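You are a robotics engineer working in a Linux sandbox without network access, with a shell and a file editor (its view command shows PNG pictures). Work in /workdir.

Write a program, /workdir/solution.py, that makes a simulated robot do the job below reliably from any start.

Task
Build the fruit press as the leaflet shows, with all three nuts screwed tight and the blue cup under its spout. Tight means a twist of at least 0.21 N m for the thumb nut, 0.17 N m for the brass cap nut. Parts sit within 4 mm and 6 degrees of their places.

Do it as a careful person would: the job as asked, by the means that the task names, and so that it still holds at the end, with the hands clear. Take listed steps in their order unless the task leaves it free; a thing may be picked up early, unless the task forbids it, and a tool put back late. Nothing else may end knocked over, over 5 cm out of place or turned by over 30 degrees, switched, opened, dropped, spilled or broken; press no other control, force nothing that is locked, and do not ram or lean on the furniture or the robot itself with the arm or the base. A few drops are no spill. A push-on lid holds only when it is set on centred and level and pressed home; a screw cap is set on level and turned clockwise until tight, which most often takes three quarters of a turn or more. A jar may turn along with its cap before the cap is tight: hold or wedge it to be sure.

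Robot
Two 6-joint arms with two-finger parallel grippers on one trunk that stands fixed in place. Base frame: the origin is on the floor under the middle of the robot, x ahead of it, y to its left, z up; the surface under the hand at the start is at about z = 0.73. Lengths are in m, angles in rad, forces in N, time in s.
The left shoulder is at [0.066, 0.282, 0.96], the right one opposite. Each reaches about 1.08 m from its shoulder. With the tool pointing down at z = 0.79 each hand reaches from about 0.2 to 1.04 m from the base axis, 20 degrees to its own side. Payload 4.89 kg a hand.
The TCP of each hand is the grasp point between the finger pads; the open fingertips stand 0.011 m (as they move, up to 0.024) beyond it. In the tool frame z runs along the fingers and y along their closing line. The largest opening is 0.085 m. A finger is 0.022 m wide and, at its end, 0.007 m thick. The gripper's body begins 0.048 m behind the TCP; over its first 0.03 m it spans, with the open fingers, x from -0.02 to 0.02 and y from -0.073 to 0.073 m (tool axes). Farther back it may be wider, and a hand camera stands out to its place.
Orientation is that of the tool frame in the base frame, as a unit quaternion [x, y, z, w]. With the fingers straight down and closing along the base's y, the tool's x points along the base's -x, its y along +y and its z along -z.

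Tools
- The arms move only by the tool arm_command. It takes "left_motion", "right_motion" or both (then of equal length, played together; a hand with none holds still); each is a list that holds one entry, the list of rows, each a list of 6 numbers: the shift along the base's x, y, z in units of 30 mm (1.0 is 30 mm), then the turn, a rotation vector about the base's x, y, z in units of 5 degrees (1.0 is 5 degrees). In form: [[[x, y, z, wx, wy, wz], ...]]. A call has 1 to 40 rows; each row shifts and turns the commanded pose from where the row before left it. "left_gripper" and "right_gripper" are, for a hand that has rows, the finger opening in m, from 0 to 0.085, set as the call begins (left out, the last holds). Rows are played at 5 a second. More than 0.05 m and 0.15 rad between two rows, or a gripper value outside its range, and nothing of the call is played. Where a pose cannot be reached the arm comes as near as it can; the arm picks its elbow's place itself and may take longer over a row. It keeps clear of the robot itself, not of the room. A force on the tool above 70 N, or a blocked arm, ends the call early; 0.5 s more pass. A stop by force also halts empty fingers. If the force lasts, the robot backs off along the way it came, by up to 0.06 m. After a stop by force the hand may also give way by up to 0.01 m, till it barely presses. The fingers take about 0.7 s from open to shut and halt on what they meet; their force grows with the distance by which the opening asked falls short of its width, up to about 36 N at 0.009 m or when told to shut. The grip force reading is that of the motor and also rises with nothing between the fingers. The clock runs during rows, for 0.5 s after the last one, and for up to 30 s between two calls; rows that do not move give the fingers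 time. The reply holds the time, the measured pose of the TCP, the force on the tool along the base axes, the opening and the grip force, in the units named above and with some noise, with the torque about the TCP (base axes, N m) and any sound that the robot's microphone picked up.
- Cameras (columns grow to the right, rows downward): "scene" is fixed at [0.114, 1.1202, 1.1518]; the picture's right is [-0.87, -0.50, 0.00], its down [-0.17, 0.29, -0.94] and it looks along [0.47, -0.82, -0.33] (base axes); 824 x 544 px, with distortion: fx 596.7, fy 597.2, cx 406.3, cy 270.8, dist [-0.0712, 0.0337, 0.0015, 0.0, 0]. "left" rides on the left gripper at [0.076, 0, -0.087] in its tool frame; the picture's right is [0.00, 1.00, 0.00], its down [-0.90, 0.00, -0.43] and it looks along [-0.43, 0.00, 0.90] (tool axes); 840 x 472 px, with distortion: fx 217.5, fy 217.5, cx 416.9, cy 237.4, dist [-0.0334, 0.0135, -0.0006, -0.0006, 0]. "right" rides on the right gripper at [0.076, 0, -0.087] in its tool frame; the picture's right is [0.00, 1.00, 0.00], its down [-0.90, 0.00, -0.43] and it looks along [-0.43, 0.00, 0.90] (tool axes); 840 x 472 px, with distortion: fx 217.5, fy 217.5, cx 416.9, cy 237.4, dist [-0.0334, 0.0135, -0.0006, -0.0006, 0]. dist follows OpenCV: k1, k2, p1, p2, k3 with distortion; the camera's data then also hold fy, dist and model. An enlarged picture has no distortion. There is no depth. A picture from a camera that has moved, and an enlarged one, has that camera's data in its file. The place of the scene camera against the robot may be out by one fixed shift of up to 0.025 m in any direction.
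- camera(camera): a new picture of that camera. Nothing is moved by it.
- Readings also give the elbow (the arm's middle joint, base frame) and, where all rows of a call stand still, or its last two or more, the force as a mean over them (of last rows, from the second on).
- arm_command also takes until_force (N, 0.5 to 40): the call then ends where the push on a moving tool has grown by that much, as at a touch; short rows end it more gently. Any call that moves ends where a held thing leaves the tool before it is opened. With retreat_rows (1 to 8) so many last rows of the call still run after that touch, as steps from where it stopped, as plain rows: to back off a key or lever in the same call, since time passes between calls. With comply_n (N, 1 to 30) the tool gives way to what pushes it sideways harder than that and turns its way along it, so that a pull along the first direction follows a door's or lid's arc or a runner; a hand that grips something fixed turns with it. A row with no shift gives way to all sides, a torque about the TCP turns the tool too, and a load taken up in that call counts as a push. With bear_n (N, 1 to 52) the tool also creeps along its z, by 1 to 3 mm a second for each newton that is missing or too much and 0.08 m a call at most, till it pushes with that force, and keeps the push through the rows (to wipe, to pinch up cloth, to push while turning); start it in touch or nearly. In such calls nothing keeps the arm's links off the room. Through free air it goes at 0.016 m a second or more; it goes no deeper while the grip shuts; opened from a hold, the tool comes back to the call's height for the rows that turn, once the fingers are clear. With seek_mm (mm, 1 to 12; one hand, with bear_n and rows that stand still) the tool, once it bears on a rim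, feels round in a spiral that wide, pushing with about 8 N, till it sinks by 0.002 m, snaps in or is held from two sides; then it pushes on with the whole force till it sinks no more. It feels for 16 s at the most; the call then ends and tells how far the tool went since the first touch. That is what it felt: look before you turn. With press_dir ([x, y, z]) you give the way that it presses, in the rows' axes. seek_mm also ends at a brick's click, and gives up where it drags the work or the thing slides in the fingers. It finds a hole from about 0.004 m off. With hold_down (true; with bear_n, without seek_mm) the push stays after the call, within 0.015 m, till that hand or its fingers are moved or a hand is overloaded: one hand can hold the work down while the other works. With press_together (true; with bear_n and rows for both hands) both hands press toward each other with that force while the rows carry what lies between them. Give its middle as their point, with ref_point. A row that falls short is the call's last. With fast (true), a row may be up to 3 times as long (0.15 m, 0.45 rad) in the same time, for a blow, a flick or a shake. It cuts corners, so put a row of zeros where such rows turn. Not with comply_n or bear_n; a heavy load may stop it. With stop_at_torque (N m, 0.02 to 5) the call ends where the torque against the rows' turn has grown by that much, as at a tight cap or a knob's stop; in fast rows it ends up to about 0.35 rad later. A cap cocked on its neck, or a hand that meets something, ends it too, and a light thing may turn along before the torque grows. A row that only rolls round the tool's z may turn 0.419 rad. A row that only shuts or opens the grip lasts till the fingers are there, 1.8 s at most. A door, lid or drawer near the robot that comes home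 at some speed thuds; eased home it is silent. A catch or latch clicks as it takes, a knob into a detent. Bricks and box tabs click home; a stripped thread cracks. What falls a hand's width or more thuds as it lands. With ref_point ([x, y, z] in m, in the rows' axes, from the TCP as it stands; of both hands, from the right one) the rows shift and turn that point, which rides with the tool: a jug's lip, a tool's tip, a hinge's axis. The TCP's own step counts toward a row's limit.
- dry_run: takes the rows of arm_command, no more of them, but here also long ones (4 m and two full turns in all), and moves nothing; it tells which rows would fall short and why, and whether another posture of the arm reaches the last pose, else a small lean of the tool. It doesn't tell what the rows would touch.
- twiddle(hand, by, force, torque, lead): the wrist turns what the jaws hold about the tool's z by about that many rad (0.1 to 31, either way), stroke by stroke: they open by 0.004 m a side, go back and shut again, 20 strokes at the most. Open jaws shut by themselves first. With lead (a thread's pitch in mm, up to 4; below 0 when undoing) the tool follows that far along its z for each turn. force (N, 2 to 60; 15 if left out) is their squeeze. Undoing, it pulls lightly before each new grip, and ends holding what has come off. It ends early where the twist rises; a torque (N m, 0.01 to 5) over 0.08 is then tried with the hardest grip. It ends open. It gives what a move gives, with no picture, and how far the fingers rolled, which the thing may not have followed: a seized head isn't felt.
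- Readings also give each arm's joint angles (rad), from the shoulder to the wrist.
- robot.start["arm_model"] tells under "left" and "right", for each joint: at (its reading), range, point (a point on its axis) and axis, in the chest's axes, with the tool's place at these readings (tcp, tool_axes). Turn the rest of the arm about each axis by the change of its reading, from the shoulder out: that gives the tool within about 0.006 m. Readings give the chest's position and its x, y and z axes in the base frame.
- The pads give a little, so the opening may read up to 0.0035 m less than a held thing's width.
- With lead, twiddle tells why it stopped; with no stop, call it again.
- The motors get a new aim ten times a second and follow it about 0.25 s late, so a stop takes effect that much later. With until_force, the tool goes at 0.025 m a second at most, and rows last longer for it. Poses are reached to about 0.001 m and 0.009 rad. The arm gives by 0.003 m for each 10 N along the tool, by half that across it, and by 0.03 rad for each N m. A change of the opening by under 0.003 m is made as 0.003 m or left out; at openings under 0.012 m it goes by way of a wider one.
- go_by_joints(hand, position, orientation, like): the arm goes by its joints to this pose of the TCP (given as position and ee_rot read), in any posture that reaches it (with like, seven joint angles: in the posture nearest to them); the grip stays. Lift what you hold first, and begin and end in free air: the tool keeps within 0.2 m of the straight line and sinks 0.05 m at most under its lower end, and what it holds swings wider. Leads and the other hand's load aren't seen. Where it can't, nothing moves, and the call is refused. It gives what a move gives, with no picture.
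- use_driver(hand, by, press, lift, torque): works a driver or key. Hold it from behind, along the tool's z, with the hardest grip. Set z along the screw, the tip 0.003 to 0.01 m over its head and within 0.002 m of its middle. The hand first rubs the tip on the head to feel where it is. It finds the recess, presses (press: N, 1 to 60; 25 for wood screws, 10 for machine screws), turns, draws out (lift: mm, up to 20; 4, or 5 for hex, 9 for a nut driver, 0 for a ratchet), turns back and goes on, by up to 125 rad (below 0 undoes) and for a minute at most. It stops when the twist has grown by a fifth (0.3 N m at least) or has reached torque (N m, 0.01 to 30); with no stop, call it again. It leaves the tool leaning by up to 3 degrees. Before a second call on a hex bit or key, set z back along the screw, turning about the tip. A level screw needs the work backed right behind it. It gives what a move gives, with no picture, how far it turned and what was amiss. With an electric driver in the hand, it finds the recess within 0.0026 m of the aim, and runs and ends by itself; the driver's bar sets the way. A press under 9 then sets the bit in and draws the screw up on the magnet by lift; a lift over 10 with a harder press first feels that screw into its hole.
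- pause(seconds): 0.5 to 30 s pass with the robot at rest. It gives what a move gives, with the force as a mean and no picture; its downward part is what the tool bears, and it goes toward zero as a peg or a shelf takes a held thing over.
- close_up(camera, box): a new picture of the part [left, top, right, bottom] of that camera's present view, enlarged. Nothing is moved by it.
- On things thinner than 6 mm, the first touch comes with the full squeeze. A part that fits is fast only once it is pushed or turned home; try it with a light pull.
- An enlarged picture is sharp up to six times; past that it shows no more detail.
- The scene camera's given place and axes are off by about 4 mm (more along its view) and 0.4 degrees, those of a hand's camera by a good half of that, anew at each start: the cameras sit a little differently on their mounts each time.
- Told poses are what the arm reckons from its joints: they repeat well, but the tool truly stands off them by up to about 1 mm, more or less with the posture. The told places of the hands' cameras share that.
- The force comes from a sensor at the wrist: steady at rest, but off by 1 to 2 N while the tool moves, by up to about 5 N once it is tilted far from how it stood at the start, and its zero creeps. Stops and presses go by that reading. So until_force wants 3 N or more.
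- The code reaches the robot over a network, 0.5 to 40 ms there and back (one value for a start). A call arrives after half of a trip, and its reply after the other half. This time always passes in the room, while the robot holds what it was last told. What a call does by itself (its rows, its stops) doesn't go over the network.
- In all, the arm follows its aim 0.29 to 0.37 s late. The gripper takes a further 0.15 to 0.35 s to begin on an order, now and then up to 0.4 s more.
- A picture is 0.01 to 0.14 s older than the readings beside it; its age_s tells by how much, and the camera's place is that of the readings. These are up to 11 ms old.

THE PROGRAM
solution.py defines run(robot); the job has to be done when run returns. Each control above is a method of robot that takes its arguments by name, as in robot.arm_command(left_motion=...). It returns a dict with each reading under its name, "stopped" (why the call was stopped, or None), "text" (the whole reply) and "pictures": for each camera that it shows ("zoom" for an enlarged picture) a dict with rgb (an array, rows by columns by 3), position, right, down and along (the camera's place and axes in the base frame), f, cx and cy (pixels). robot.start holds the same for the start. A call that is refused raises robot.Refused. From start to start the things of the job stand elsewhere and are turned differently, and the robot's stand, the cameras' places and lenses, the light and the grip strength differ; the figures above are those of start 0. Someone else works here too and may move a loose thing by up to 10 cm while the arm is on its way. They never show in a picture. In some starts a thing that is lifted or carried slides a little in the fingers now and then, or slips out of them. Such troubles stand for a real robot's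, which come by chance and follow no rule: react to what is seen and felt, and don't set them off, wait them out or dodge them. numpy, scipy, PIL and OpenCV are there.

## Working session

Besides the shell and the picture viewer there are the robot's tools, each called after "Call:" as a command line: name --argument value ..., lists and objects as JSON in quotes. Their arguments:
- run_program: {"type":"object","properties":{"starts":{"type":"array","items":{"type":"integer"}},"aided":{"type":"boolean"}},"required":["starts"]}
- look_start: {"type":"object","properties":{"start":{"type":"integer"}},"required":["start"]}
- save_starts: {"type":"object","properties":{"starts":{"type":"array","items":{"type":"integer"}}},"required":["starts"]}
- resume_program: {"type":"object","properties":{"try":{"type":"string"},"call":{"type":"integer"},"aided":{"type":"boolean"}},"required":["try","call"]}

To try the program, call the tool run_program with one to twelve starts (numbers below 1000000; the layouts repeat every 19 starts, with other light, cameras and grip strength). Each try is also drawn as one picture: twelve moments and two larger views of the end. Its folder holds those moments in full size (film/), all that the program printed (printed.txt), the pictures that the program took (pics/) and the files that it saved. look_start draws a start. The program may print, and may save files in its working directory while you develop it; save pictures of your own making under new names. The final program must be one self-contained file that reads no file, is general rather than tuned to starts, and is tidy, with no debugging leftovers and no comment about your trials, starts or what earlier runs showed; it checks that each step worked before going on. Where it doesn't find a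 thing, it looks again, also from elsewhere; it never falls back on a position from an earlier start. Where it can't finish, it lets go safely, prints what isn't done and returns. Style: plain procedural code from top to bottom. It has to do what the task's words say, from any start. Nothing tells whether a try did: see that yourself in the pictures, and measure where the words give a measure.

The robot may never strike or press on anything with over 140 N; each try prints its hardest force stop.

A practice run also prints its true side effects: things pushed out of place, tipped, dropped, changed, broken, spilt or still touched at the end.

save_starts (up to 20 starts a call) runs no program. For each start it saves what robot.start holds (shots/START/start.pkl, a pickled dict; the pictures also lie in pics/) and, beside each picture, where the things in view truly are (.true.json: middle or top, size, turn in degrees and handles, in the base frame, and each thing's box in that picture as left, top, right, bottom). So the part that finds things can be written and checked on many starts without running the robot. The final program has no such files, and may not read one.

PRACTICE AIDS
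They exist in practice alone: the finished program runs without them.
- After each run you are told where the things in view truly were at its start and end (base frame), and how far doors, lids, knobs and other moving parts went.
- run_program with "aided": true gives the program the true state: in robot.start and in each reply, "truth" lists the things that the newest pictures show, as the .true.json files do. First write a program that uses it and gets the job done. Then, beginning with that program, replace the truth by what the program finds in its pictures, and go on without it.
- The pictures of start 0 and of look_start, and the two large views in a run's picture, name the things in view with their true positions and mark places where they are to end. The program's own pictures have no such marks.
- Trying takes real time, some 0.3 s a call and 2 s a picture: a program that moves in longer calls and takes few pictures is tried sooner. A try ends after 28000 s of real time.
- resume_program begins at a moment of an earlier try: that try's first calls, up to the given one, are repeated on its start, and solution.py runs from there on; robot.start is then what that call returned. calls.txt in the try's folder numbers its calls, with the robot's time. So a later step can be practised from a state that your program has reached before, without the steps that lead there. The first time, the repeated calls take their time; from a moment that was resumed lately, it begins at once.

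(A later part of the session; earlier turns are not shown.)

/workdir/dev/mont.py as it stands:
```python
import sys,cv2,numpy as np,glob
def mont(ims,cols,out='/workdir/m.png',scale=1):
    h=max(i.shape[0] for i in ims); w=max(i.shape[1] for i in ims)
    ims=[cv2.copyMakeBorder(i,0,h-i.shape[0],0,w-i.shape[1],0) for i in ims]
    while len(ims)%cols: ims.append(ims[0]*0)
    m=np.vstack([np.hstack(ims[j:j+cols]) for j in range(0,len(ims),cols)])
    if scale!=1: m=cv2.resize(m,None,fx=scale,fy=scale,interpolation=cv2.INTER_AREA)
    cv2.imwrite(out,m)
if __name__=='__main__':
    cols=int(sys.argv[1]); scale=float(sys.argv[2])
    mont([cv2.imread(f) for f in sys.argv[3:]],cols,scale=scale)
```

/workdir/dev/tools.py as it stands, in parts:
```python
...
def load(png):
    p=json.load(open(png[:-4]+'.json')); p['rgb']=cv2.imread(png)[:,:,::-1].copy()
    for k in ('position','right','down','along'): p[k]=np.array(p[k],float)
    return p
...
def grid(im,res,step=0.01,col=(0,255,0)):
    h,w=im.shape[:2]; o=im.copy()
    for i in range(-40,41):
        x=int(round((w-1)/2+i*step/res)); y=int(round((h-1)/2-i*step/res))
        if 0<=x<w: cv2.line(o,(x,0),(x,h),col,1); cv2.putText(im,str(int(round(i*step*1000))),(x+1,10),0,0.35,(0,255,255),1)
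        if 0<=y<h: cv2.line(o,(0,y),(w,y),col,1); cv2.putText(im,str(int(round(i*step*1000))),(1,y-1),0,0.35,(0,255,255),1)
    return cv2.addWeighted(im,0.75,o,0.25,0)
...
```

View /workdir/m.png

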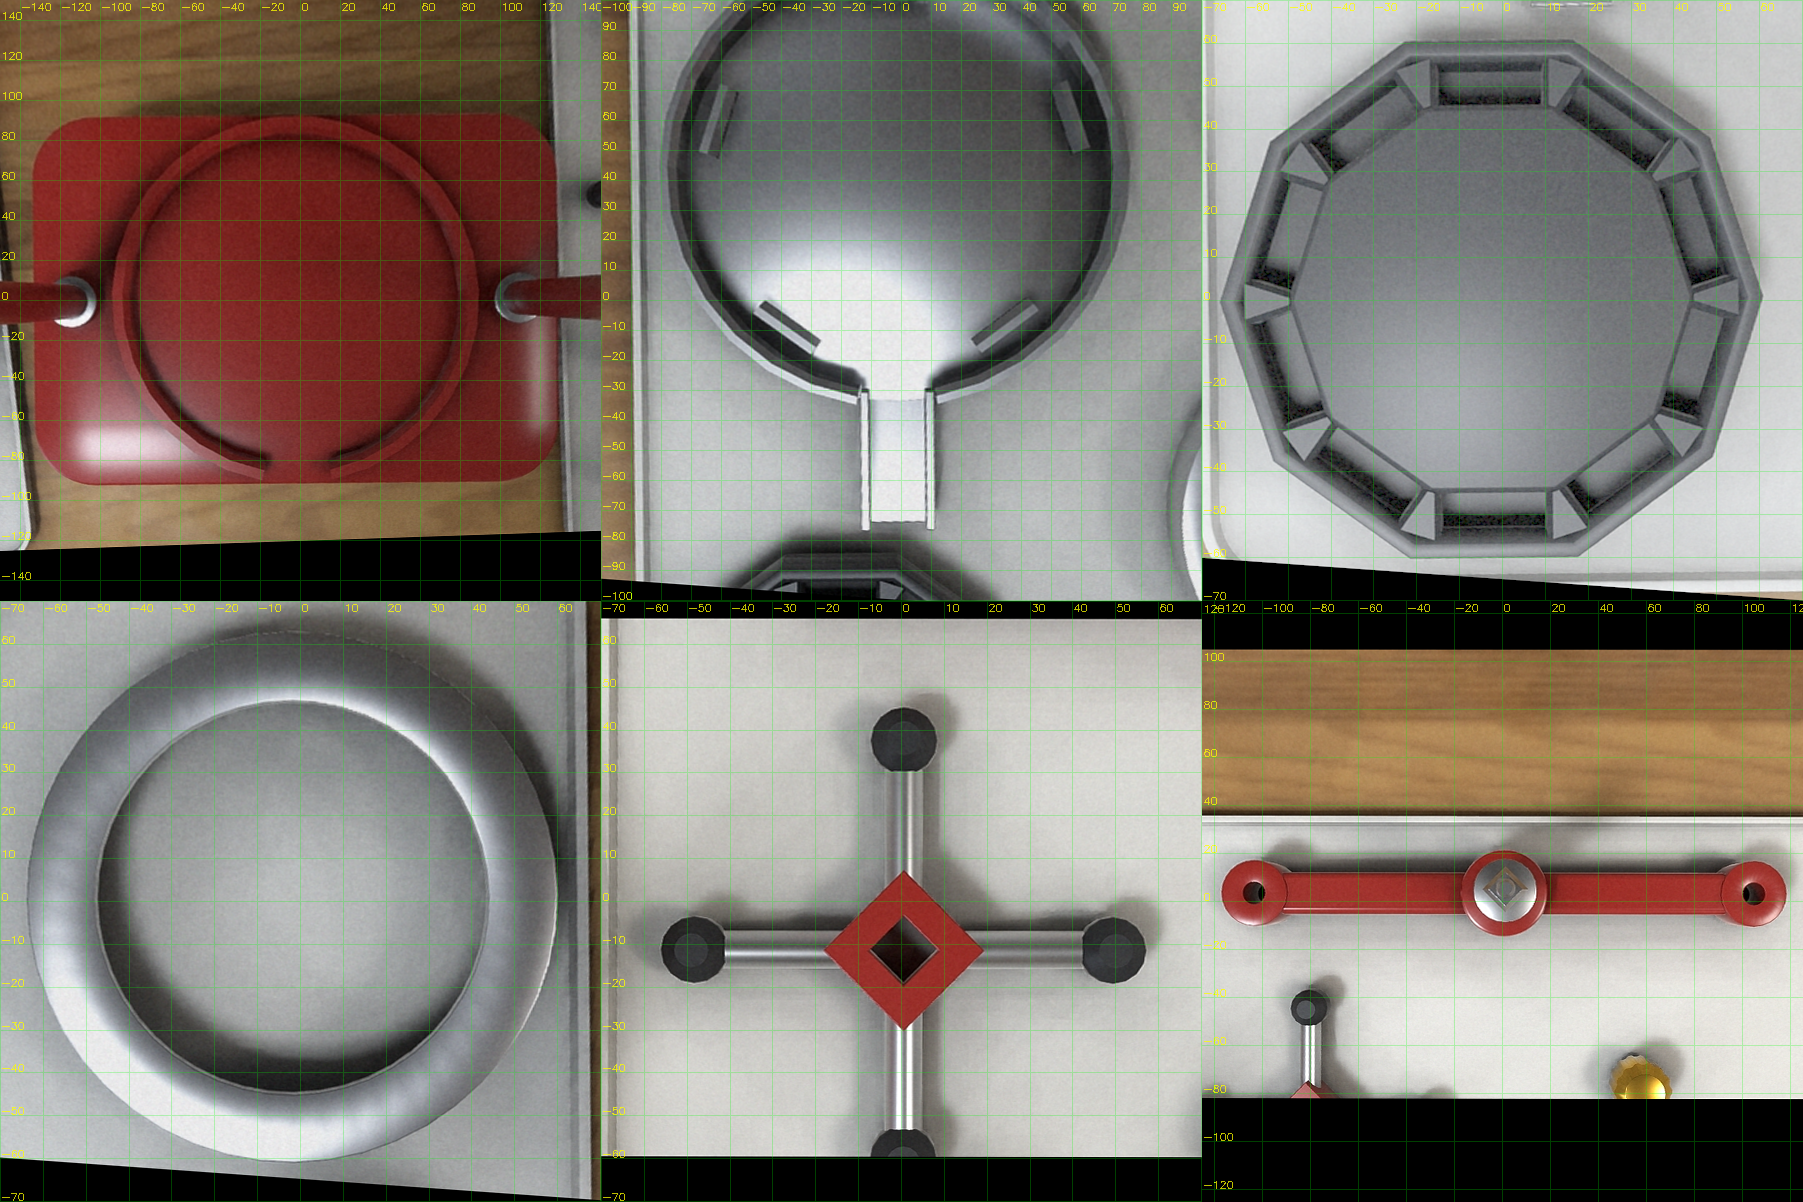

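```bash
mkdir -p /workdir/src; cd /workdir; cat > src/10_geometry.py <<'E'
# ---------------------------------------------------------------- frames

def frame(position=(0, 0, 0), yaw=0.0):
    """A level frame at this position, turned by yaw about the vertical."""
    T = np.eye(4)
    T[:2, :2] = [[np.cos(yaw), -np.sin(yaw)], [np.sin(yaw), np.cos(yaw)]]
    T[:3, 3] = position
    return T


def twist(x):
    """The frame for a shift x[:3] and a rotation vector x[3:6]."""
    T = frame(x[:3])
    T[:3, :3] = cv2.Rodrigues(np.array(x[3:6], float))[0]
    return T


def shifted(T, dx=0.0, dy=0.0, dz=0.0):
    return frame((dx, dy, dz)) @ T


def apply(T, points):
    return np.asarray(points, float) @ T[:3, :3].T + T[:3, 3]


def yaw_of(T):
    return np.arctan2(T[1, 0] - T[0, 1], T[0, 0] + T[1, 1])


def tilt_of(T):
    return np.arccos(np.clip(T[2, 2], -1, 1))


def turn_between(A, B):
    return Rotation.from_matrix(B[:3, :3] @ A[:3, :3].T).as_rotvec()


def wrap(angle, period=2 * np.pi):
    return (angle + period / 2) % period - period / 2


def apart(A, B):
    """Level distance between two frames."""
    return norm(A[:2, 3] - B[:2, 3])


# ---------------------------------------------------------------- shapes, as unions of convex solids (mm)

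def lathe(profile, x=0.0, y=0.0, sides=36, phase=0.0):
    """Corners of a convex solid of revolution; profile lists (radius, height)."""
    a = np.radians(phase) + np.arange(sides) * 2 * np.pi / sides
    return np.vstack([np.c_[x + r * np.cos(a), y + r * np.sin(a), a * 0 + z] for r, z in profile])


def rod(radius, z0, z1, x=0.0, y=0.0, sides=36):
    return lathe([(radius, z0), (radius, z1)], x, y, sides)


def block(x0, x1, y0, y1, z0, z1):
    return np.array([(x, y, z) for x in (x0, x1) for y in (y0, y1) for z in (z0, z1)], float)


def turned(points, degrees):
    return apply(frame(yaw=np.radians(degrees)), points)


def wall(profile, angles, x=0.0):
    """A ring's segments between these angles; profile is its convex cross-section."""
    section = np.array([(r, 0, z) for r, z in profile], float)
    return [np.vstack([turned(section, a), turned(section, b)]) + (x, 0, 0) for a, b in zip(angles, angles[1:])]


def tube(r0, r1, z0, z1, angles, x=0.0):
    return wall([(r0, z0), (r1, z0), (r1, z1), (r0, z1)], angles, x)


def hull_of(points):
    hull = ConvexHull(points)
    planes = hull.equations[np.unique(hull.equations.round(5), axis=0, return_index=True)[1]]
    middle = (points.min(0) + points.max(0)) / 2
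    return hull, (planes, middle, norm(points - middle, axis=1).max())


def shape(solids, spacing, plain=()):
    """Points along the outer edges of the solids; the plain solids hide edges but have none."""
    corners = [np.asarray(s, float) / 1000 for s in list(solids) + list(plain)]
    hulls, bodies = zip(*map(hull_of, corners))
    rows = []
    for k, hull in enumerate(hulls[:len(solids)]):
        normals = hull.equations[:, :3]
        for i, (triangle, neighbours) in enumerate(zip(hull.simplices, hull.neighbors)):
            for c, j in enumerate(neighbours):
                if j > i and normals[i] @ normals[j] < 0.9999:
                    a, b = corners[k][np.delete(triangle, c)]
                    count = max(1, int(round(norm(b - a) * 1000 / spacing)))
                    rows += [np.r_[a + (b - a) * (m + 0.5) / count, (b - a) / norm(b - a), normals[i], normals[j], k]
                             for m in range(count)]
    rows = np.array(rows).reshape(-1, 13)
    for k, (planes, _, _) in enumerate(bodies):
        rows = rows[(rows[:, 12] == k) | ((rows[:, :3] @ planes[:, :3].T + planes[:, 3]).max(1) > 5e-5)]
    return {"points": rows[:, :3], "tangents": rows[:, 3:6], "n1": rows[:, 6:9], "n2": rows[:, 9:12],
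            "bodies": bodies, "corners": np.vstack(corners)}


def hidden(points, eye, bodies):
    """Which points the convex bodies hide from the eye."""
    rays = eye - points
    out = np.zeros(len(points), bool)
    for planes, middle, radius in bodies:
        t = np.clip(((middle - points) * rays).sum(1) / (rays * rays).sum(1), 0, 1)
        near = np.flatnonzero(~out & (norm(points + t[:, None] * rays - middle, axis=1) < radius))
        if len(near):
            height = points[near] @ planes[:, :3].T + planes[:, 3]
            slope = rays[near] @ planes[:, :3].T
            t = -height / np.where(np.abs(slope) < 1e-12, 1e-12, slope)
            out[near] = np.where(slope <= -1e-12, t, 0).max(1) < np.where(slope > -1e-12, t, 1).min(1)
    return out

E
cat > src/30_vision.py <<'E'
# ---------------------------------------------------------------- fitting shapes to pictures

def camera_of(view):
    return view["told"] @ MOUNT[view["hand"]]


def pixels(view, camera, points):
    q = (points - camera[:3, 3]) @ camera[:3, :3]
    depth = np.maximum(q[..., 2], 1e-3)
    x, y = q[..., 0] / depth, q[..., 1] / depth
    if "dist" in view:
        k1, k2, p1, p2 = view["dist"][:4]
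        r2 = np.minimum(x * x + y * y, 6.0)
        gain = 1 + k1 * r2 + k2 * r2 * r2
        x, y = x * gain + 2 * p1 * x * y + p2 * (r2 + 2 * x * x), y * gain + p1 * (r2 + 2 * y * y) + 2 * p2 * x * y
    return np.stack([view["cx"] + view["f"] * x, view["cy"] + view.get("fy", view["f"]) * y], -1)


def visible_edges(view, model, T, others):
    """Indices of the model's edge points that this view should show."""
    camera = camera_of(view)
    eye = apply(inv(T), camera[:3, 3])
    P, n1, n2 = model["points"], model["n1"], model["n2"]
    rays = (eye - P) / norm(eye - P, axis=1)[:, None]
    f1, f2 = (rays * n1).sum(1), (rays * n2).sum(1)
    drawn = (f1 * f2 < 0) | ((f1 > 0) & (f2 > 0) & ((n1 * n2).sum(1) < 0.85))
    drawn &= np.abs((rays * model["tangents"]).sum(1)) < 0.95
    uv = pixels(view, camera, apply(T, P))
    rows, columns = view["rgb"].shape[:2]
    index = np.flatnonzero(drawn & (uv > 5).all(1) & (uv < (columns - 6, rows - 6)).all(1))
    lifted = P[index] + 1e-4 * (n1 + n2)[index]
    keep = ~hidden(lifted, eye, model["bodies"])
    for other, W in list(others) + view["fingers"]:
        keep[keep] = ~hidden(apply(inv(W) @ T, lifted[keep]), apply(inv(W), camera[:3, 3]), other["bodies"])
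    return index[keep]


def edge_candidates(view, uv, normals, step):
    """The strongest colour edges along each normal: their offsets in pixels and their weights."""
    blur = round(max(0.8, 0.6 * step) * 2) / 2
    if blur not in view["blurred"]:
        view["blurred"][blur] = cv2.GaussianBlur(view["rgb"].astype(np.float32), (0, 0), blur)
    offsets = np.arange(-15, 16) * step
    profile = 0
    for side in (-2.0, 0.0, 2.0):
        at = uv[:, None] + offsets[None, :, None] * normals[:, None] + side * (normals[:, ::-1] * (1, -1))[:, None]
        profile = profile + cv2.remap(view["blurred"][blur], at.astype(np.float32), None, cv2.INTER_LINEAR,
                                      borderMode=cv2.BORDER_REPLICATE) / 3
    change = profile[:, 2:] - profile[:, :-2]
    slope = norm(change - 0.5 * change.mean(2, keepdims=True), axis=2) / (profile[:, 1:-1].mean(2) + 60)
    before, here, after = slope[:, :-2], slope[:, 1:-1], slope[:, 2:]
    peaks = np.where((here > before) & (here >= after), here, 0)
    exact = offsets[2:-2] + step * 0.5 * (after - before) / np.maximum(2 * here - before - after, 1e-9)
    best = np.argsort(-peaks, axis=1)[:, :4]
    strength = np.take_along_axis(peaks, best, 1)
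    weights = strength ** 3 / (strength ** 3 + 0.03 ** 3) * np.sqrt(strength / (strength[:, :1] + 1e-9))
    return np.where(strength > 0, np.take_along_axis(exact, best, 1), 0), weights


def measure_edges(view, points, tangents, reach):
    """Looks for edges within reach (m) across these world points."""
    camera = camera_of(view)
    uv = pixels(view, camera, points)
    along = pixels(view, camera, points + 1e-4 * tangents) - uv
    normals = along[:, ::-1] * (1, -1) / (norm(along, axis=1)[:, None] + 1e-12)
    scale = view["f"] / np.median((points - camera[:3, 3]) @ camera[:3, 2])
    step = max(0.6, reach * scale / 12)
    return (uv, normals, step, scale) + edge_candidates(view, uv, normals, step)


def solve_edges(jacobian, offsets, weights, widths, prior, x):
    """The step that lays the most points on edges, each point choosing softly among its candidates."""
    dx = np.zeros(len(x))
    for shrink in (1.0, 1.0, 0.7, 0.7, 0.5, 0.5, 0.35, 0.35):
        width = np.maximum(widths * shrink, 0.9)[:, None]
        w = weights * np.exp(-0.5 * ((offsets - (jacobian @ dx)[:, None]) / width) ** 2)
        w = w / (w.sum(1, keepdims=True) + 0.25) / width ** 2
        H = (jacobian * w.sum(1)[:, None]).T @ jacobian + np.diag(prior ** -2.0)
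        dx = np.linalg.solve(H, jacobian.T @ (w * offsets).sum(1) - x / prior ** 2)
    return dx


def fit_all(views, things, slack, reaches, others=(), mount=None):
    """Adjusts the poses of things, a list of (model, pose), and with mount that hand's camera too.

    slack gives how far a pose may move along and about its own axes; returns the poses and their scores."""
    count = 6 * len(things)
    prior = np.maximum(np.r_[np.tile(slack, len(things)), [0.002] * 3 + [0.004] * 3], 1e-7)
    x = np.zeros(count + 6)
    first_mount = MOUNT[mount] if mount else None
    poses = [T for _, T in things]
    for reach in reaches:
        blocks = []
        for view in views:
            camera = camera_of(view)
            for k, (model, _) in enumerate(things):
                T = poses[k]
                rest = [(m, W) for j, ((m, _), W) in enumerate(zip(things, poses)) if j != k]
                index = visible_edges(view, model, T, list(others) + rest)
                if len(index) < 6:
                    continue
                P = model["points"][index]
                uv, normals, step, _, offsets, weights = measure_edges(
                    view, apply(T, P), model["tangents"][index] @ T[:3, :3].T, reach)
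                J = np.zeros((len(P), len(x)))
                for i, nudge in enumerate(NUDGES):
                    if slack[i]:
                        J[:, 6 * k + i] = ((pixels(view, camera, apply(T @ nudge, P)) - uv) * normals).sum(1) / 1e-5
                    if mount:
                        J[:, count + i] = ((pixels(view, camera @ nudge, apply(T, P)) - uv) * normals).sum(1) / 1e-5
                blocks.append((J, offsets, weights, np.full(len(P), 5 * step if step > 0.6 else 2.0)))
        if not blocks:
            return poses, [0.0] * len(things)
        x += solve_edges(*map(np.concatenate, zip(*blocks)), prior, x)
        poses = [T @ twist(x[6 * k:6 * k + 6]) for k, (_, T) in enumerate(things)]
        if mount:
            MOUNT[mount] = first_mount @ twist(x[count:])
    placed = [(model, T) for (model, _), T in zip(things, poses)]
    return poses, [score(views, *placed[k], list(others) + placed[:k] + placed[k + 1:]) for k in range(len(placed))]


def fit(views, model, T, slack, reaches, others=()):
    poses, scores = fit_all(views, [(model, T)], slack, reaches, others)
    return poses[0], scores[0]


def score(views, model, T, others=()):
    """The share of the model's visible edge points that lie on an edge in the pictures."""
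    hits = [np.zeros(0)]
    for view in views:
        index = visible_edges(view, model, T, others)
        if len(index) >= 6:
            _, _, _, scale, offsets, weights = measure_edges(
                view, apply(T, model["points"][index]), model["tangents"][index] @ T[:3, :3].T, 0)
            hits.append((weights * np.exp(-0.5 * (offsets / max(1.0, 0.0003 * scale)) ** 2)).max(1))
    hits = np.concatenate(hits)
    return hits.sum() / (len(hits) + 5)

E
cat > dev/eng.py <<'E'
import sys; sys.path.insert(0,'/workdir/dev')
from tools import *
from numpy.linalg import inv, norm
from scipy.spatial import ConvexHull
from scipy.spatial.transform import Rotation
exec(open('/workdir/src/10_geometry.py').read())
MOUNT={'left':np.eye(4),'right':np.eye(4)}
NUDGES=[twist(1e-5*e) for e in np.eye(6)]
exec(open('/workdir/src/30_vision.py').read())
def mkview(p,hand=None):
    v=dict(p); T=np.eye(4); T[:3,:3]=Rotation.from_matrix(np.c_[p['right'],p['down'],p['along']]).as_matrix(); T[:3,3]=p['position']
    v['told']=T; v['blurred']={}; v['fingers']=[]
    if hand: v['hand']=hand
    return v
def overlay(v,things,others=(),sc=1,gain=0.7,crop=True):
    im=np.clip(255*(v['rgb'][:,:,::-1]/255.)**gain,0,255).astype(np.uint8)
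    im=cv2.resize(im,None,fx=sc,fy=sc,interpolation=cv2.INTER_CUBIC); al=[]
    for k,(m,T) in enumerate(things):
        idx=visible_edges(v,m,T,list(others)+things[:k]+things[k+1:])
        uv=(pixels(v,camera_of(v),apply(T,m['points'][idx]))+0.5)*sc-0.5; al.append(uv)
        for u in uv: cv2.circle(im,(int(u[0]*8),int(u[1]*8)),7,(0,255,0),-1,cv2.LINE_AA,3)
    al=np.vstack(al)
    if crop and len(al):
        a=np.maximum(al.min(0)-20,0).astype(int); b=(al.max(0)+20).astype(int); im=im[a[1]:b[1],a[0]:b[0]]
    return im
def sidecut(v,T,half,z0,z1,res=1e-4,gain=0.7):
    # rectify on the vertical plane through T's origin facing the camera
    c=camera_of(v); d=T[:3,3]-c[:3,3]; e=np.array([-d[1],d[0],0]); e/=norm(e)
    U,V=np.meshgrid(np.arange(-half,half+1e-9,res),np.arange(z1,z0-1e-9,-res))
    P=T[:3,3]+U[...,None]*e+V[...,None]*np.array([0,0,1.])
    m=pixels(v,c,P).astype(np.float32)
    im=cv2.remap(v['rgb'][:,:,::-1],m,None,cv2.INTER_CUBIC)
    return np.clip(255*(im/255.)**gain,0,255).astype(np.uint8)
E
cat > dev/shapefit.py <<'E'
from eng import *
def pshape(fn,par,spacing):
    sol,plain=fn(par); m=shape(sol,spacing,plain)
    # barycentric record
    C=[np.asarray(s,float)/1000 for s in sol]; V=np.vstack(C); own=np.concatenate([[k]*len(c) for k,c in enumerate(C)])
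    rec=[]
    for p,t,n1,n2 in zip(m['points'],m['tangents'],m['n1'],m['n2']):
        d=V-p; s=d@t; on=np.flatnonzero(norm(d-s[:,None]*t,axis=1)<1e-7); best=None
        for a in on[s[on]<0]:
            for b in on[s[on]>0]:
                if own[a]==own[b] and (best is None or s[b]-s[a]<best[3]): best=(a,b,-s[a]/(s[b]-s[a]),s[b]-s[a])
        rec.append(best[:3])
    m['rec']=np.array(rec); return m
def ppoints(fn,par,m):
    V=np.vstack(fn(par)[0])/1000; r=m['rec']; a=r[:,0].astype(int); b=r[:,1].astype(int)
    return V[a]+(V[b]-V[a])*r[:,2:3]
def joint(items,hand,reaches,mount=True,pri=1.5):
    # items: dict(fn,par,free,T,views,spacing,yaw)
    for reach in reaches:
        names=[];prior=[]
        for k,it in enumerate(items):
            it['o']=len(names); names+=[(k,n) for n in ['x','y','yaw']+it['free']]; prior+=[5e-3,5e-3,0.05 if it.get('yaw',1) else 1e-6]+[pri]*len(it['free'])
        n=len(names); prior=np.array(prior+([2e-3]*3+[4e-3]*3 if mount else [1e-7]*6)); blocks=[]
        for it in items:
            m=it['m']=pshape(it['fn'],it['par'],it['spacing']); T=it['T']
            dP=[(ppoints(it['fn'],{**it['par'],f:it['par'][f]+0.01},m)) for f in it['free']]
            for v in it['views']:
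                cam=camera_of(v); idx=visible_edges(v,m,T,[])
                if len(idx)<6: continue
                P=m['points'][idx]; uv,nr,step,_,off,w=measure_edges(v,apply(T,P),m['tangents'][idx]@T[:3,:3].T,reach)
                J=np.zeros((len(P),n+6)); g=lambda c,W,Q:((pixels(v,c,apply(W,Q))-uv)*nr).sum(1)
                for j,i in enumerate((0,1,5)): J[:,it['o']+j]=g(cam,T@NUDGES[i],P)/1e-5
                for j,Q in enumerate(dP): J[:,it['o']+3+j]=g(cam,T,Q[idx])/0.01
                if v['hand']==hand:
                  for i in range(6): J[:,n+i]=g(cam@NUDGES[i],T,P)/1e-5
                blocks.append((J,off,w,np.full(len(P),5*step if step>0.6 else 2.0)))
        dx=solve_edges(*map(np.concatenate,zip(*blocks)),prior,np.zeros(n+6))
        MOUNT[hand]=MOUNT[hand]@twist(dx[n:])
        for it in items:
            o=it['o']; it['T']=it['T']@twist([dx[o],dx[o+1],0,0,0,dx[o+2]])
            for j,f in enumerate(it['free']): it['par'][f]+=dx[o+3+j]
    print('mount',np.round(MOUNT[hand][:3,3]*1000,2),np.round(turn_between(np.eye(4),MOUNT[hand])*1000,2))
    for it in items:
        it['m']=pshape(it['fn'],it['par'],it['spacing'])
        print(it['fn'].__name__,np.round(it['T'][:3,3],4),round(np.degrees(yaw_of(it['T'])),2),{k:round(float(x),2) for k,x in it['par'].items() if k in it['free']},[round(float(score([v],it['m'],it['T'])),2) for v in it['views']])
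E
cat > dev/fitL.py <<'E'
from shapefit import *
D=[mkview(d) for d in pickle.load(open('/workdir/dev/D17.pkl','rb'))]
def V(*n): return [d for d in D if d['name'] in n and d['hand']=='left']
A=lambda n,a=0,b=360:np.linspace(a,b,n+1)
def stand(p):
    plate=np.vstack([rod(p['cr'],p['z0'],p['z1'],sx*(p['hx']-p['cr']),sy*(p['hy']-p['cr']),24) for sx in(-1,1) for sy in(-1,1)])
    s=[plate]+wall([(p['ri'],p['z1']),(p['ro'],p['z1']),(p['ro'],p['zr']),(p['ri'],p['zr'])],A(28,-90+p['gap'],270-p['gap']))
    for sx in(-1,1):
        x=sx*p['px']; s+=[rod(p['rc'],p['z1'],p['zc'],x),rod(p['rp'],p['zc'],p['zp'],x),lathe([(p['rs'],p['zp']),(p['rs'],p['zt']-1),(p['rs']-1,p['zt'])],x)]
    return s,[]
def floor(p):
    k=1/np.cos(np.pi/10)
    s=wall([(p['a2']*k,0),(p['ao']*k,0),(p['ao']*k,p['h']),(p['a1']*k,p['h']),(p['a2']*k,p['h']-4)],A(10))
    s+=[lathe([(p['ai']*k,0),(p['ai']*k,p['hi'])],sides=10)]
    return s,[lathe([(59*k,0),(59*k,4)],sides=10)]
def hoop(p): return tube(p['ri'],p['ro'],p['zi'],p['h'],A(48))+tube(p['ro']-4,p['ro'],0,p['zi'],A(48)),[]
def hoop(p): return wall([(p['ro']-4,0),(p['ro'],0),(p['ro'],p['h']),(p['ri'],p['h']),(p['ri'],p['zi'])],A(48)),[]
def pan(p):
    s=tube(p['ri'],p['ro'],0,p['h'],A(26,-90+p['g'],270-p['g']))
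    for sx in(-1,1): s.append(np.array([(sx*x,-y,z+dz) for x in(p['w0'],p['w1']) for y,dz in((77,0),(p['tip'],p['dz'])) for z in(p['s0'],p['s1'])]))
    for k in range(5): s.append(turned(block(-p['lw'],p['lw'],p['l0'],p['l1'],3,p['lh']),72*k))
    return s,[rod(76,0,3)]
def plunger(p): return [rod(p['r'],0,p['h']),rod(p['rs'],p['h'],p['hs']),rod(p['rc'],p['hs'],p['hc'])],[]
def cup(p): return wall([(p['r0'],0),(p['r1'],p['h']),(p['r1']-p['t'],p['h']),(p['r0']-p['t'],0)],A(36)),[rod(23,0,3)]
def it(fn,par,T,views,sp,fixed=(),yaw=1): return dict(fn=fn,par=par,free=[k for k in par if k not in fixed],T=T,views=views,spacing=sp,yaw=yaw)
r=np.radians
items=[it(stand,dict(cr=26,z0=50,z1=64,hx=128,hy=90,ri=80,ro=88,zr=74,gap=11,px=105,rc=11,zc=70,rp=7.5,zp=202,rs=4,zt=232),frame((0.53,0.25,0.73),r(-92)),V('stand','post'),5),
 it(floor,dict(ao=60,a1=58,a2=55,h=21,ai=45,hi=21),frame((0.435,0.663,0.735),r(-86)),V('floor'),4),
 it(hoop,dict(ri=46,ro=61.5,h=20,zi=14),frame((0.521,0.494,0.735)),V('hoop'),4,yaw=0),
 it(pan,dict(ri=75,ro=78,h=22,g=9,w0=9.5,w1=12,tip=120,dz=0,s0=0,s1=14,lw=12,l0=61,l1=66,lh=10),frame((0.627,0.6585,0.735),r(-86)),V('pan'),4),
 it(plunger,dict(r=42.5,h=14,rs=15,hs=88,rc=11,hc=91),frame((0.664,0.498,0.735)),V('plunger'),4,yaw=0),
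 it(cup,dict(r0=25,r1=29,h=54,t=2.5),frame((0.406,0.487,0.735)),V('cup'),4,yaw=0)]
fr=[i['free'] for i in items]
for i in items: i['free']=[]
joint(items,'left',[0.006,0.004,0.002])
for i,f in zip(items,fr): i['free']=f
joint(items,'left',[0.004,0.003,0.002,0.002,0.001,0.001])
pickle.dump((MOUNT,[(i['fn'].__name__,i['T'],i['par']) for i in items]),open('/workdir/dev/L17.pkl','wb'))
mont([overlay(D[j],[(items[k]['m'],items[k]['T'])],sc=s,crop=False) for j,k,s in((8,0,1),(10,0,1),(12,1,1),(13,2,1),(11,3,1),(14,4,1))],2)
E
cd dev; time python3 fitL.py
```

```text
mount [-3.26 -1.81  1.92] [-0.2   2.61  2.86]
stand [0.5294 0.2502 0.73  ] -91.55 {} [0.49, 0.39, 0.49, 0.32, 0.4, 0.04, 0.25, 0.0, 0.0, 0.43, 0.01, 0.32]
floor [0.4346 0.6635 0.735 ] -85.31 {} [0.43, 0.31, 0.34, 0.39]
hoop [0.521  0.4937 0.735 ] -0.0 {} [0.5, 0.45, 0.42, 0.55]
pan [0.6264 0.6586 0.735 ] -85.5 {} [0.5, 0.42, 0.5, 0.58]
plunger [0.6634 0.4978 0.735 ] 0.0 {} [0.32, 0.38, 0.28, 0.35]
cup [0.4052 0.4868 0.735 ] 0.0 {} [0.41, 0.24, 0.34, 0.57]
mount [-2.02 -1.78  4.33] [ 2.85 -1.44  1.84]
stand [0.5298 0.2504 0.73  ] -91.59 {'cr': 29.05, 'z0': 57.65, 'z1': 67.23, 'hx': 127.49, 'hy': 89.46, 'ri': 77.67, 'ro': 86.3, 'zr': 77.61, 'gap': 10.87, 'px': 105.62, 'rc': 11.87, 'zc': 76.22, 'rp': 7.89, 'zp': 198.11, 'rs': 3.2, 'zt': 230.27} [0.71, 0.7, 0.71, 0.67, 0.7, 0.45, 0.36, 0.0, 0.0, 0.71, 0.73, 0.74]
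floor [0.4344 0.6635 0.735 ] -85.53 {'ao': 60.04, 'a1': 60.03, 'a2': 55.93, 'h': 17.8, 'ai': 43.8, 'hi': 18.85} [0.78, 0.48, 0.76, 0.59]
hoop [0.5211 0.4936 0.735 ] -0.0 {'ri': 45.42, 'ro': 61.43, 'h': 17.71, 'zi': 15.16} [0.67, 0.52, 0.69, 0.57]
pan [0.6265 0.6585 0.735 ] -85.57 {'ri': 75.19, 'ro': 77.89, 'h': 20.47, 'g': 9.76, 'w0': 9.83, 'w1': 12.37, 'tip': 119.55, 'dz': 4.15, 's0': 4.9, 's1': 10.58, 'lw': 12.03, 'l0': 59.9, 'l1': 66.3, 'lh': 10.05} [0.62, 0.53, 0.62, 0.66]
plunger [0.6632 0.4979 0.735 ] 0.0 {'r': 42.53, 'h': 13.75, 'rs': 11.74, 'hs': 89.08, 'rc': 11.86, 'hc': 88.95} [0.82, 0.66, 0.82, 0.72]
cup [0.4052 0.4867 0.735 ] 0.0 {'r0': 25.14, 'r1': 28.97, 'h': 51.55, 't': 3.3} [0.85, 0.71, 0.69, 0.83]
real	0m6.661s
user	0m8.357s
sys	0m0.326s
```

View /workdir/m.png

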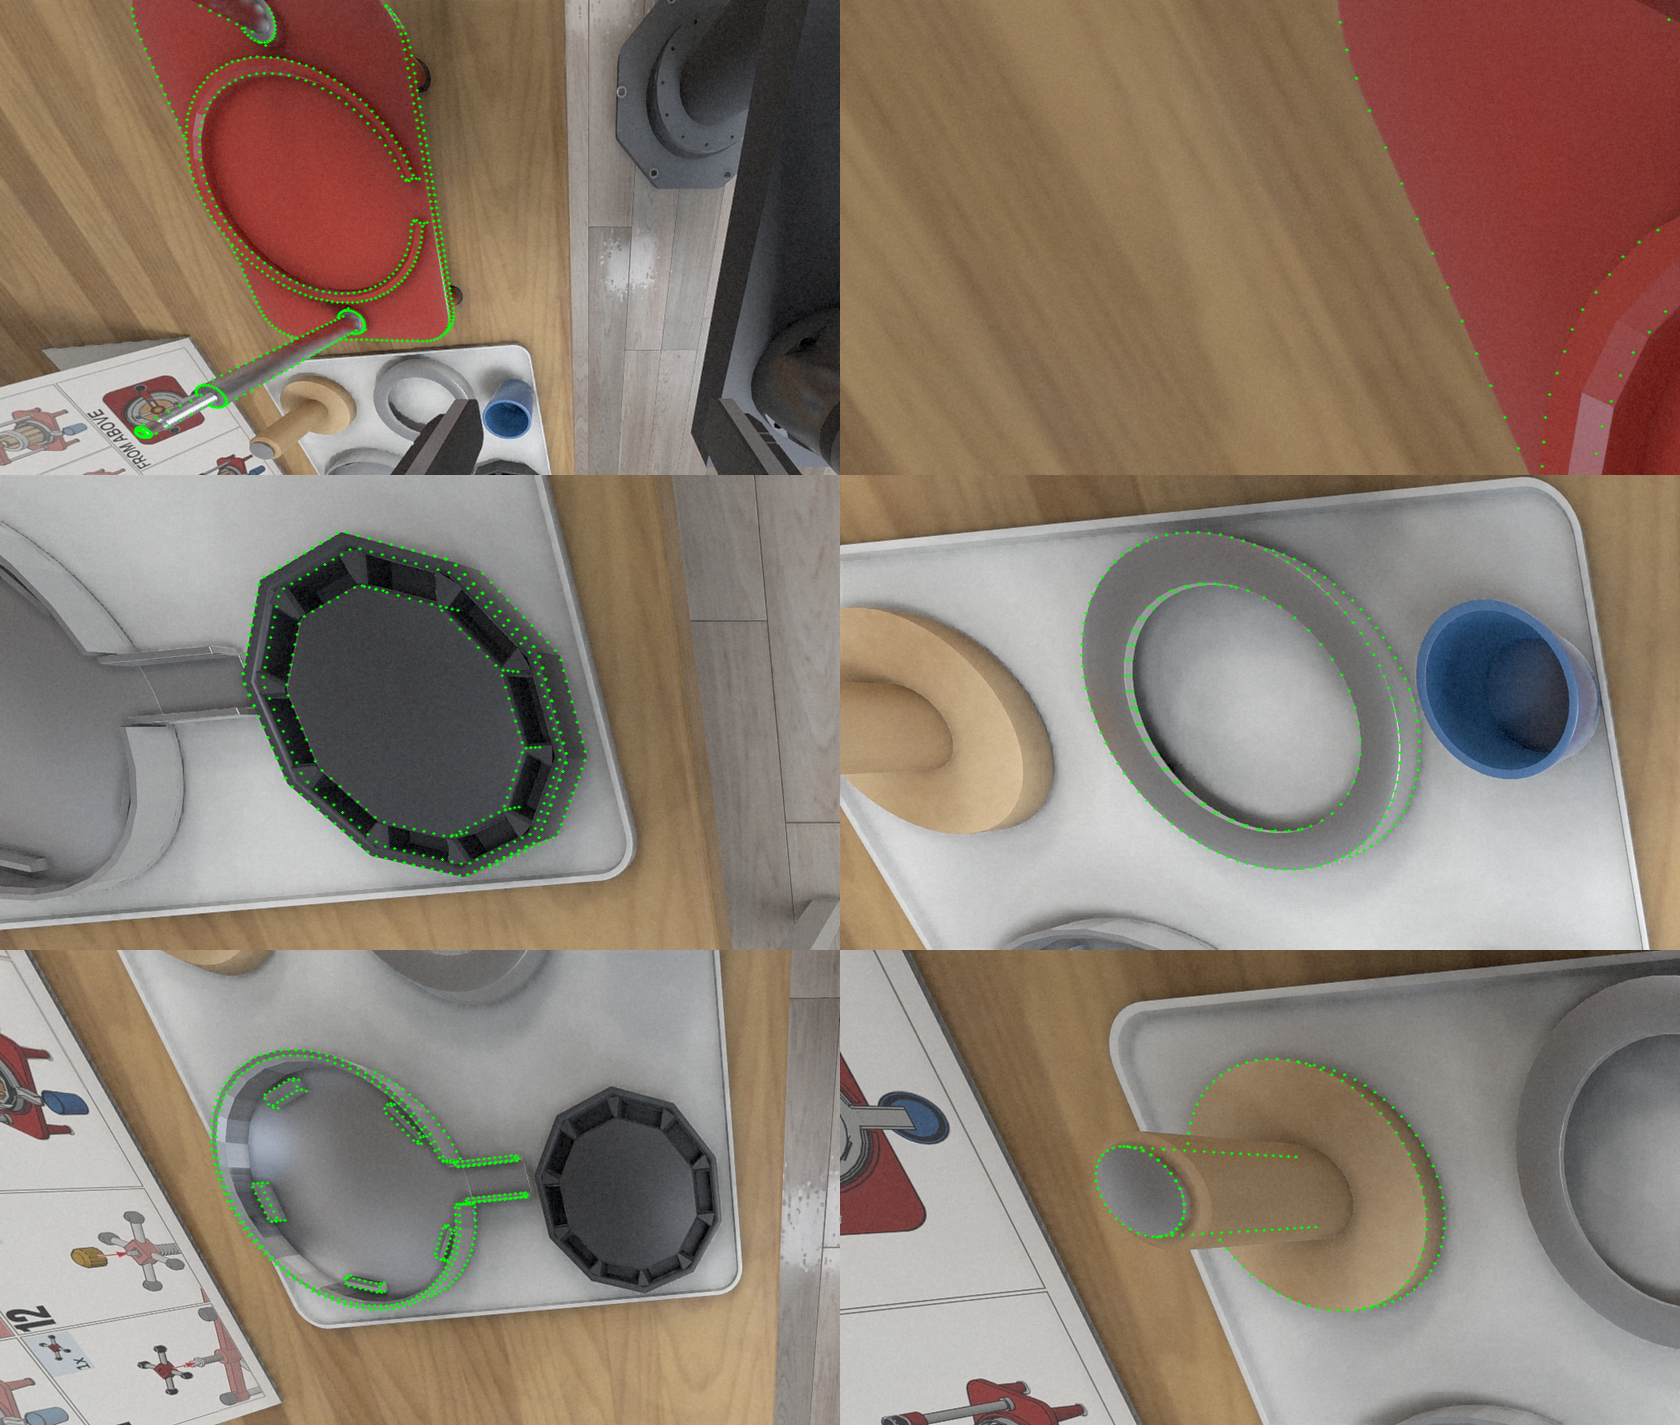

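```bash
cd /workdir/dev; python3 - <<'E'
s=open('fitL.py').read()
s=s.replace("V('stand','post'),5)","V('stand','post'),5,('zt',))").replace("V('floor'),4)","V('floor'),4,('h',))").replace("V('hoop'),4,yaw","V('hoop'),4,('h',),yaw").replace("V('pan'),4)","V('pan'),4,('h',))").replace("V('plunger'),4,yaw","V('plunger'),4,('hc',),yaw").replace("V('cup'),4,yaw","V('cup'),4,('h',),yaw")
s=s.replace("cr=26,z0=50,z1=64","cr=29,z0=56,z1=69").replace("ri=80,ro=88,zr=74","ri=79,ro=87,zr=80").replace("rc=11,zc=70,rp=7.5,zp=202,rs=4","rc=12,zc=77,rp=8,zp=200,rs=4").replace("px=105","px=106")
s=s.replace("return [rod(p['r'],0,p['h']),rod(p['rs'],p['h'],p['hs']),rod(p['rc'],p['hs'],p['hc'])],[]","return [rod(p['r'],0,p['h']),lathe([(p['rs'],p['h']),(p['rs'],p['hs']-2),(p['rs']-2,p['hs'])]),rod(p['rc'],p['hs'],p['hc'])],[]").replace("h=14,rs=15,hs=88,rc=11","h=16,rs=16,hs=89,rc=12")
s=s[:s.index('mont(')]+'''
T={i['fn'].__name__:i['T'] for i in items}
def o(j,T,z,half,c=(0,0),gain=.6,res=None):
    v=D[j]; res=res or half/300; U,W=np.meshgrid(np.arange(-half,half+1e-9,res),np.arange(half,-half-1e-9,-res))
    m=pixels(v,camera_of(v),apply(T,np.stack([U+c[0],W+c[1],U*0+z],-1))).astype(np.float32)
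    return grid(np.clip(255*(cv2.remap(v['rgb'][:,:,::-1],m,None,cv2.INTER_CUBIC)/255.)**gain,0,255).astype(np.uint8),res,0.005)
def sd(j,T,half,z0,z1): return grid(sidecut(D[j],T,half,z0,z1,half/300),half/300,0.005)
mont([o(4,T['floor'],0.021,0.025,(0,-0.045),.45),o(12,T['floor'],0.021,0.025,(0,-0.045),.45),o(12,T['floor'],0.021,0.025,(0,0.045),.45),
 o(3,T['pan'],0.022,0.04,(-0.02,-0.08),1),o(11,T['pan'],0.022,0.04,(-0.03,0.05),1),sd(8,T['stand']@frame((-0.106,0,0)),0.025,0.19,0.24)],3)
'''
open('fitL.py','w').write(s)
E
python3 fitL.py
```

```text
mount [-2.32 -0.35  1.84] [3.61 0.06 1.98]
stand [0.5299 0.2505 0.73  ] -91.59 {} [0.59, 0.59, 0.57, 0.5, 0.54, 0.36, 0.18, 0.0, 0.0, 0.6, 0.69, 0.54]
floor [0.4345 0.6636 0.735 ] -85.44 {} [0.47, 0.25, 0.31, 0.42]
hoop [0.521  0.4937 0.735 ] -0.0 {} [0.53, 0.52, 0.43, 0.46]
pan [0.6265 0.6587 0.735 ] -85.5 {} [0.47, 0.42, 0.48, 0.51]
plunger [0.6632 0.4979 0.735 ] 0.0 {} [0.55, 0.56, 0.53, 0.65]
cup [0.4051 0.4868 0.735 ] 0.0 {} [0.46, 0.38, 0.35, 0.58]
mount [-1.94 -0.88  2.74] [ 3.23 -1.74  1.71]
stand [0.5298 0.2504 0.73  ] -91.6 {'cr': 28.97, 'z0': 59.5, 'z1': 69.18, 'hx': 127.44, 'hy': 89.46, 'ri': 77.69, 'ro': 86.29, 'zr': 79.51, 'gap': 10.88, 'px': 105.7, 'rc': 11.88, 'zc': 77.97, 'rp': 7.9, 'zp': 199.88, 'rs': 3.2} [0.71, 0.7, 0.7, 0.67, 0.68, 0.46, 0.36, 0.0, 0.0, 0.72, 0.73, 0.71]
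floor [0.4344 0.6634 0.735 ] -85.52 {'ao': 59.75, 'a1': 59.77, 'a2': 55.65, 'ai': 43.78, 'hi': 20.82} [0.79, 0.36, 0.79, 0.48]
hoop [0.5211 0.4936 0.735 ] -0.0 {'ri': 45.43, 'ro': 61.33, 'zi': 16.87} [0.64, 0.53, 0.68, 0.56]
pan [0.6265 0.6585 0.735 ] -85.57 {'ri': 75.28, 'ro': 77.98, 'g': 9.67, 'w0': 9.81, 'w1': 12.38, 'tip': 119.51, 'dz': 4.64, 's0': 6.98, 's1': 12.15, 'lw': 12.03, 'l0': 59.89, 'l1': 66.3, 'lh': 11.95} [0.62, 0.51, 0.62, 0.66]
plunger [0.6632 0.4979 0.735 ] -0.0 {'r': 42.49, 'h': 15.77, 'rs': 15.99, 'hs': 87.97, 'rc': 11.85} [0.61, 0.58, 0.6, 0.7]
cup [0.4052 0.4867 0.735 ] 0.0 {'r0': 24.74, 'r1': 28.9, 't': 3.26} [0.85, 0.44, 0.73, 0.86]
```

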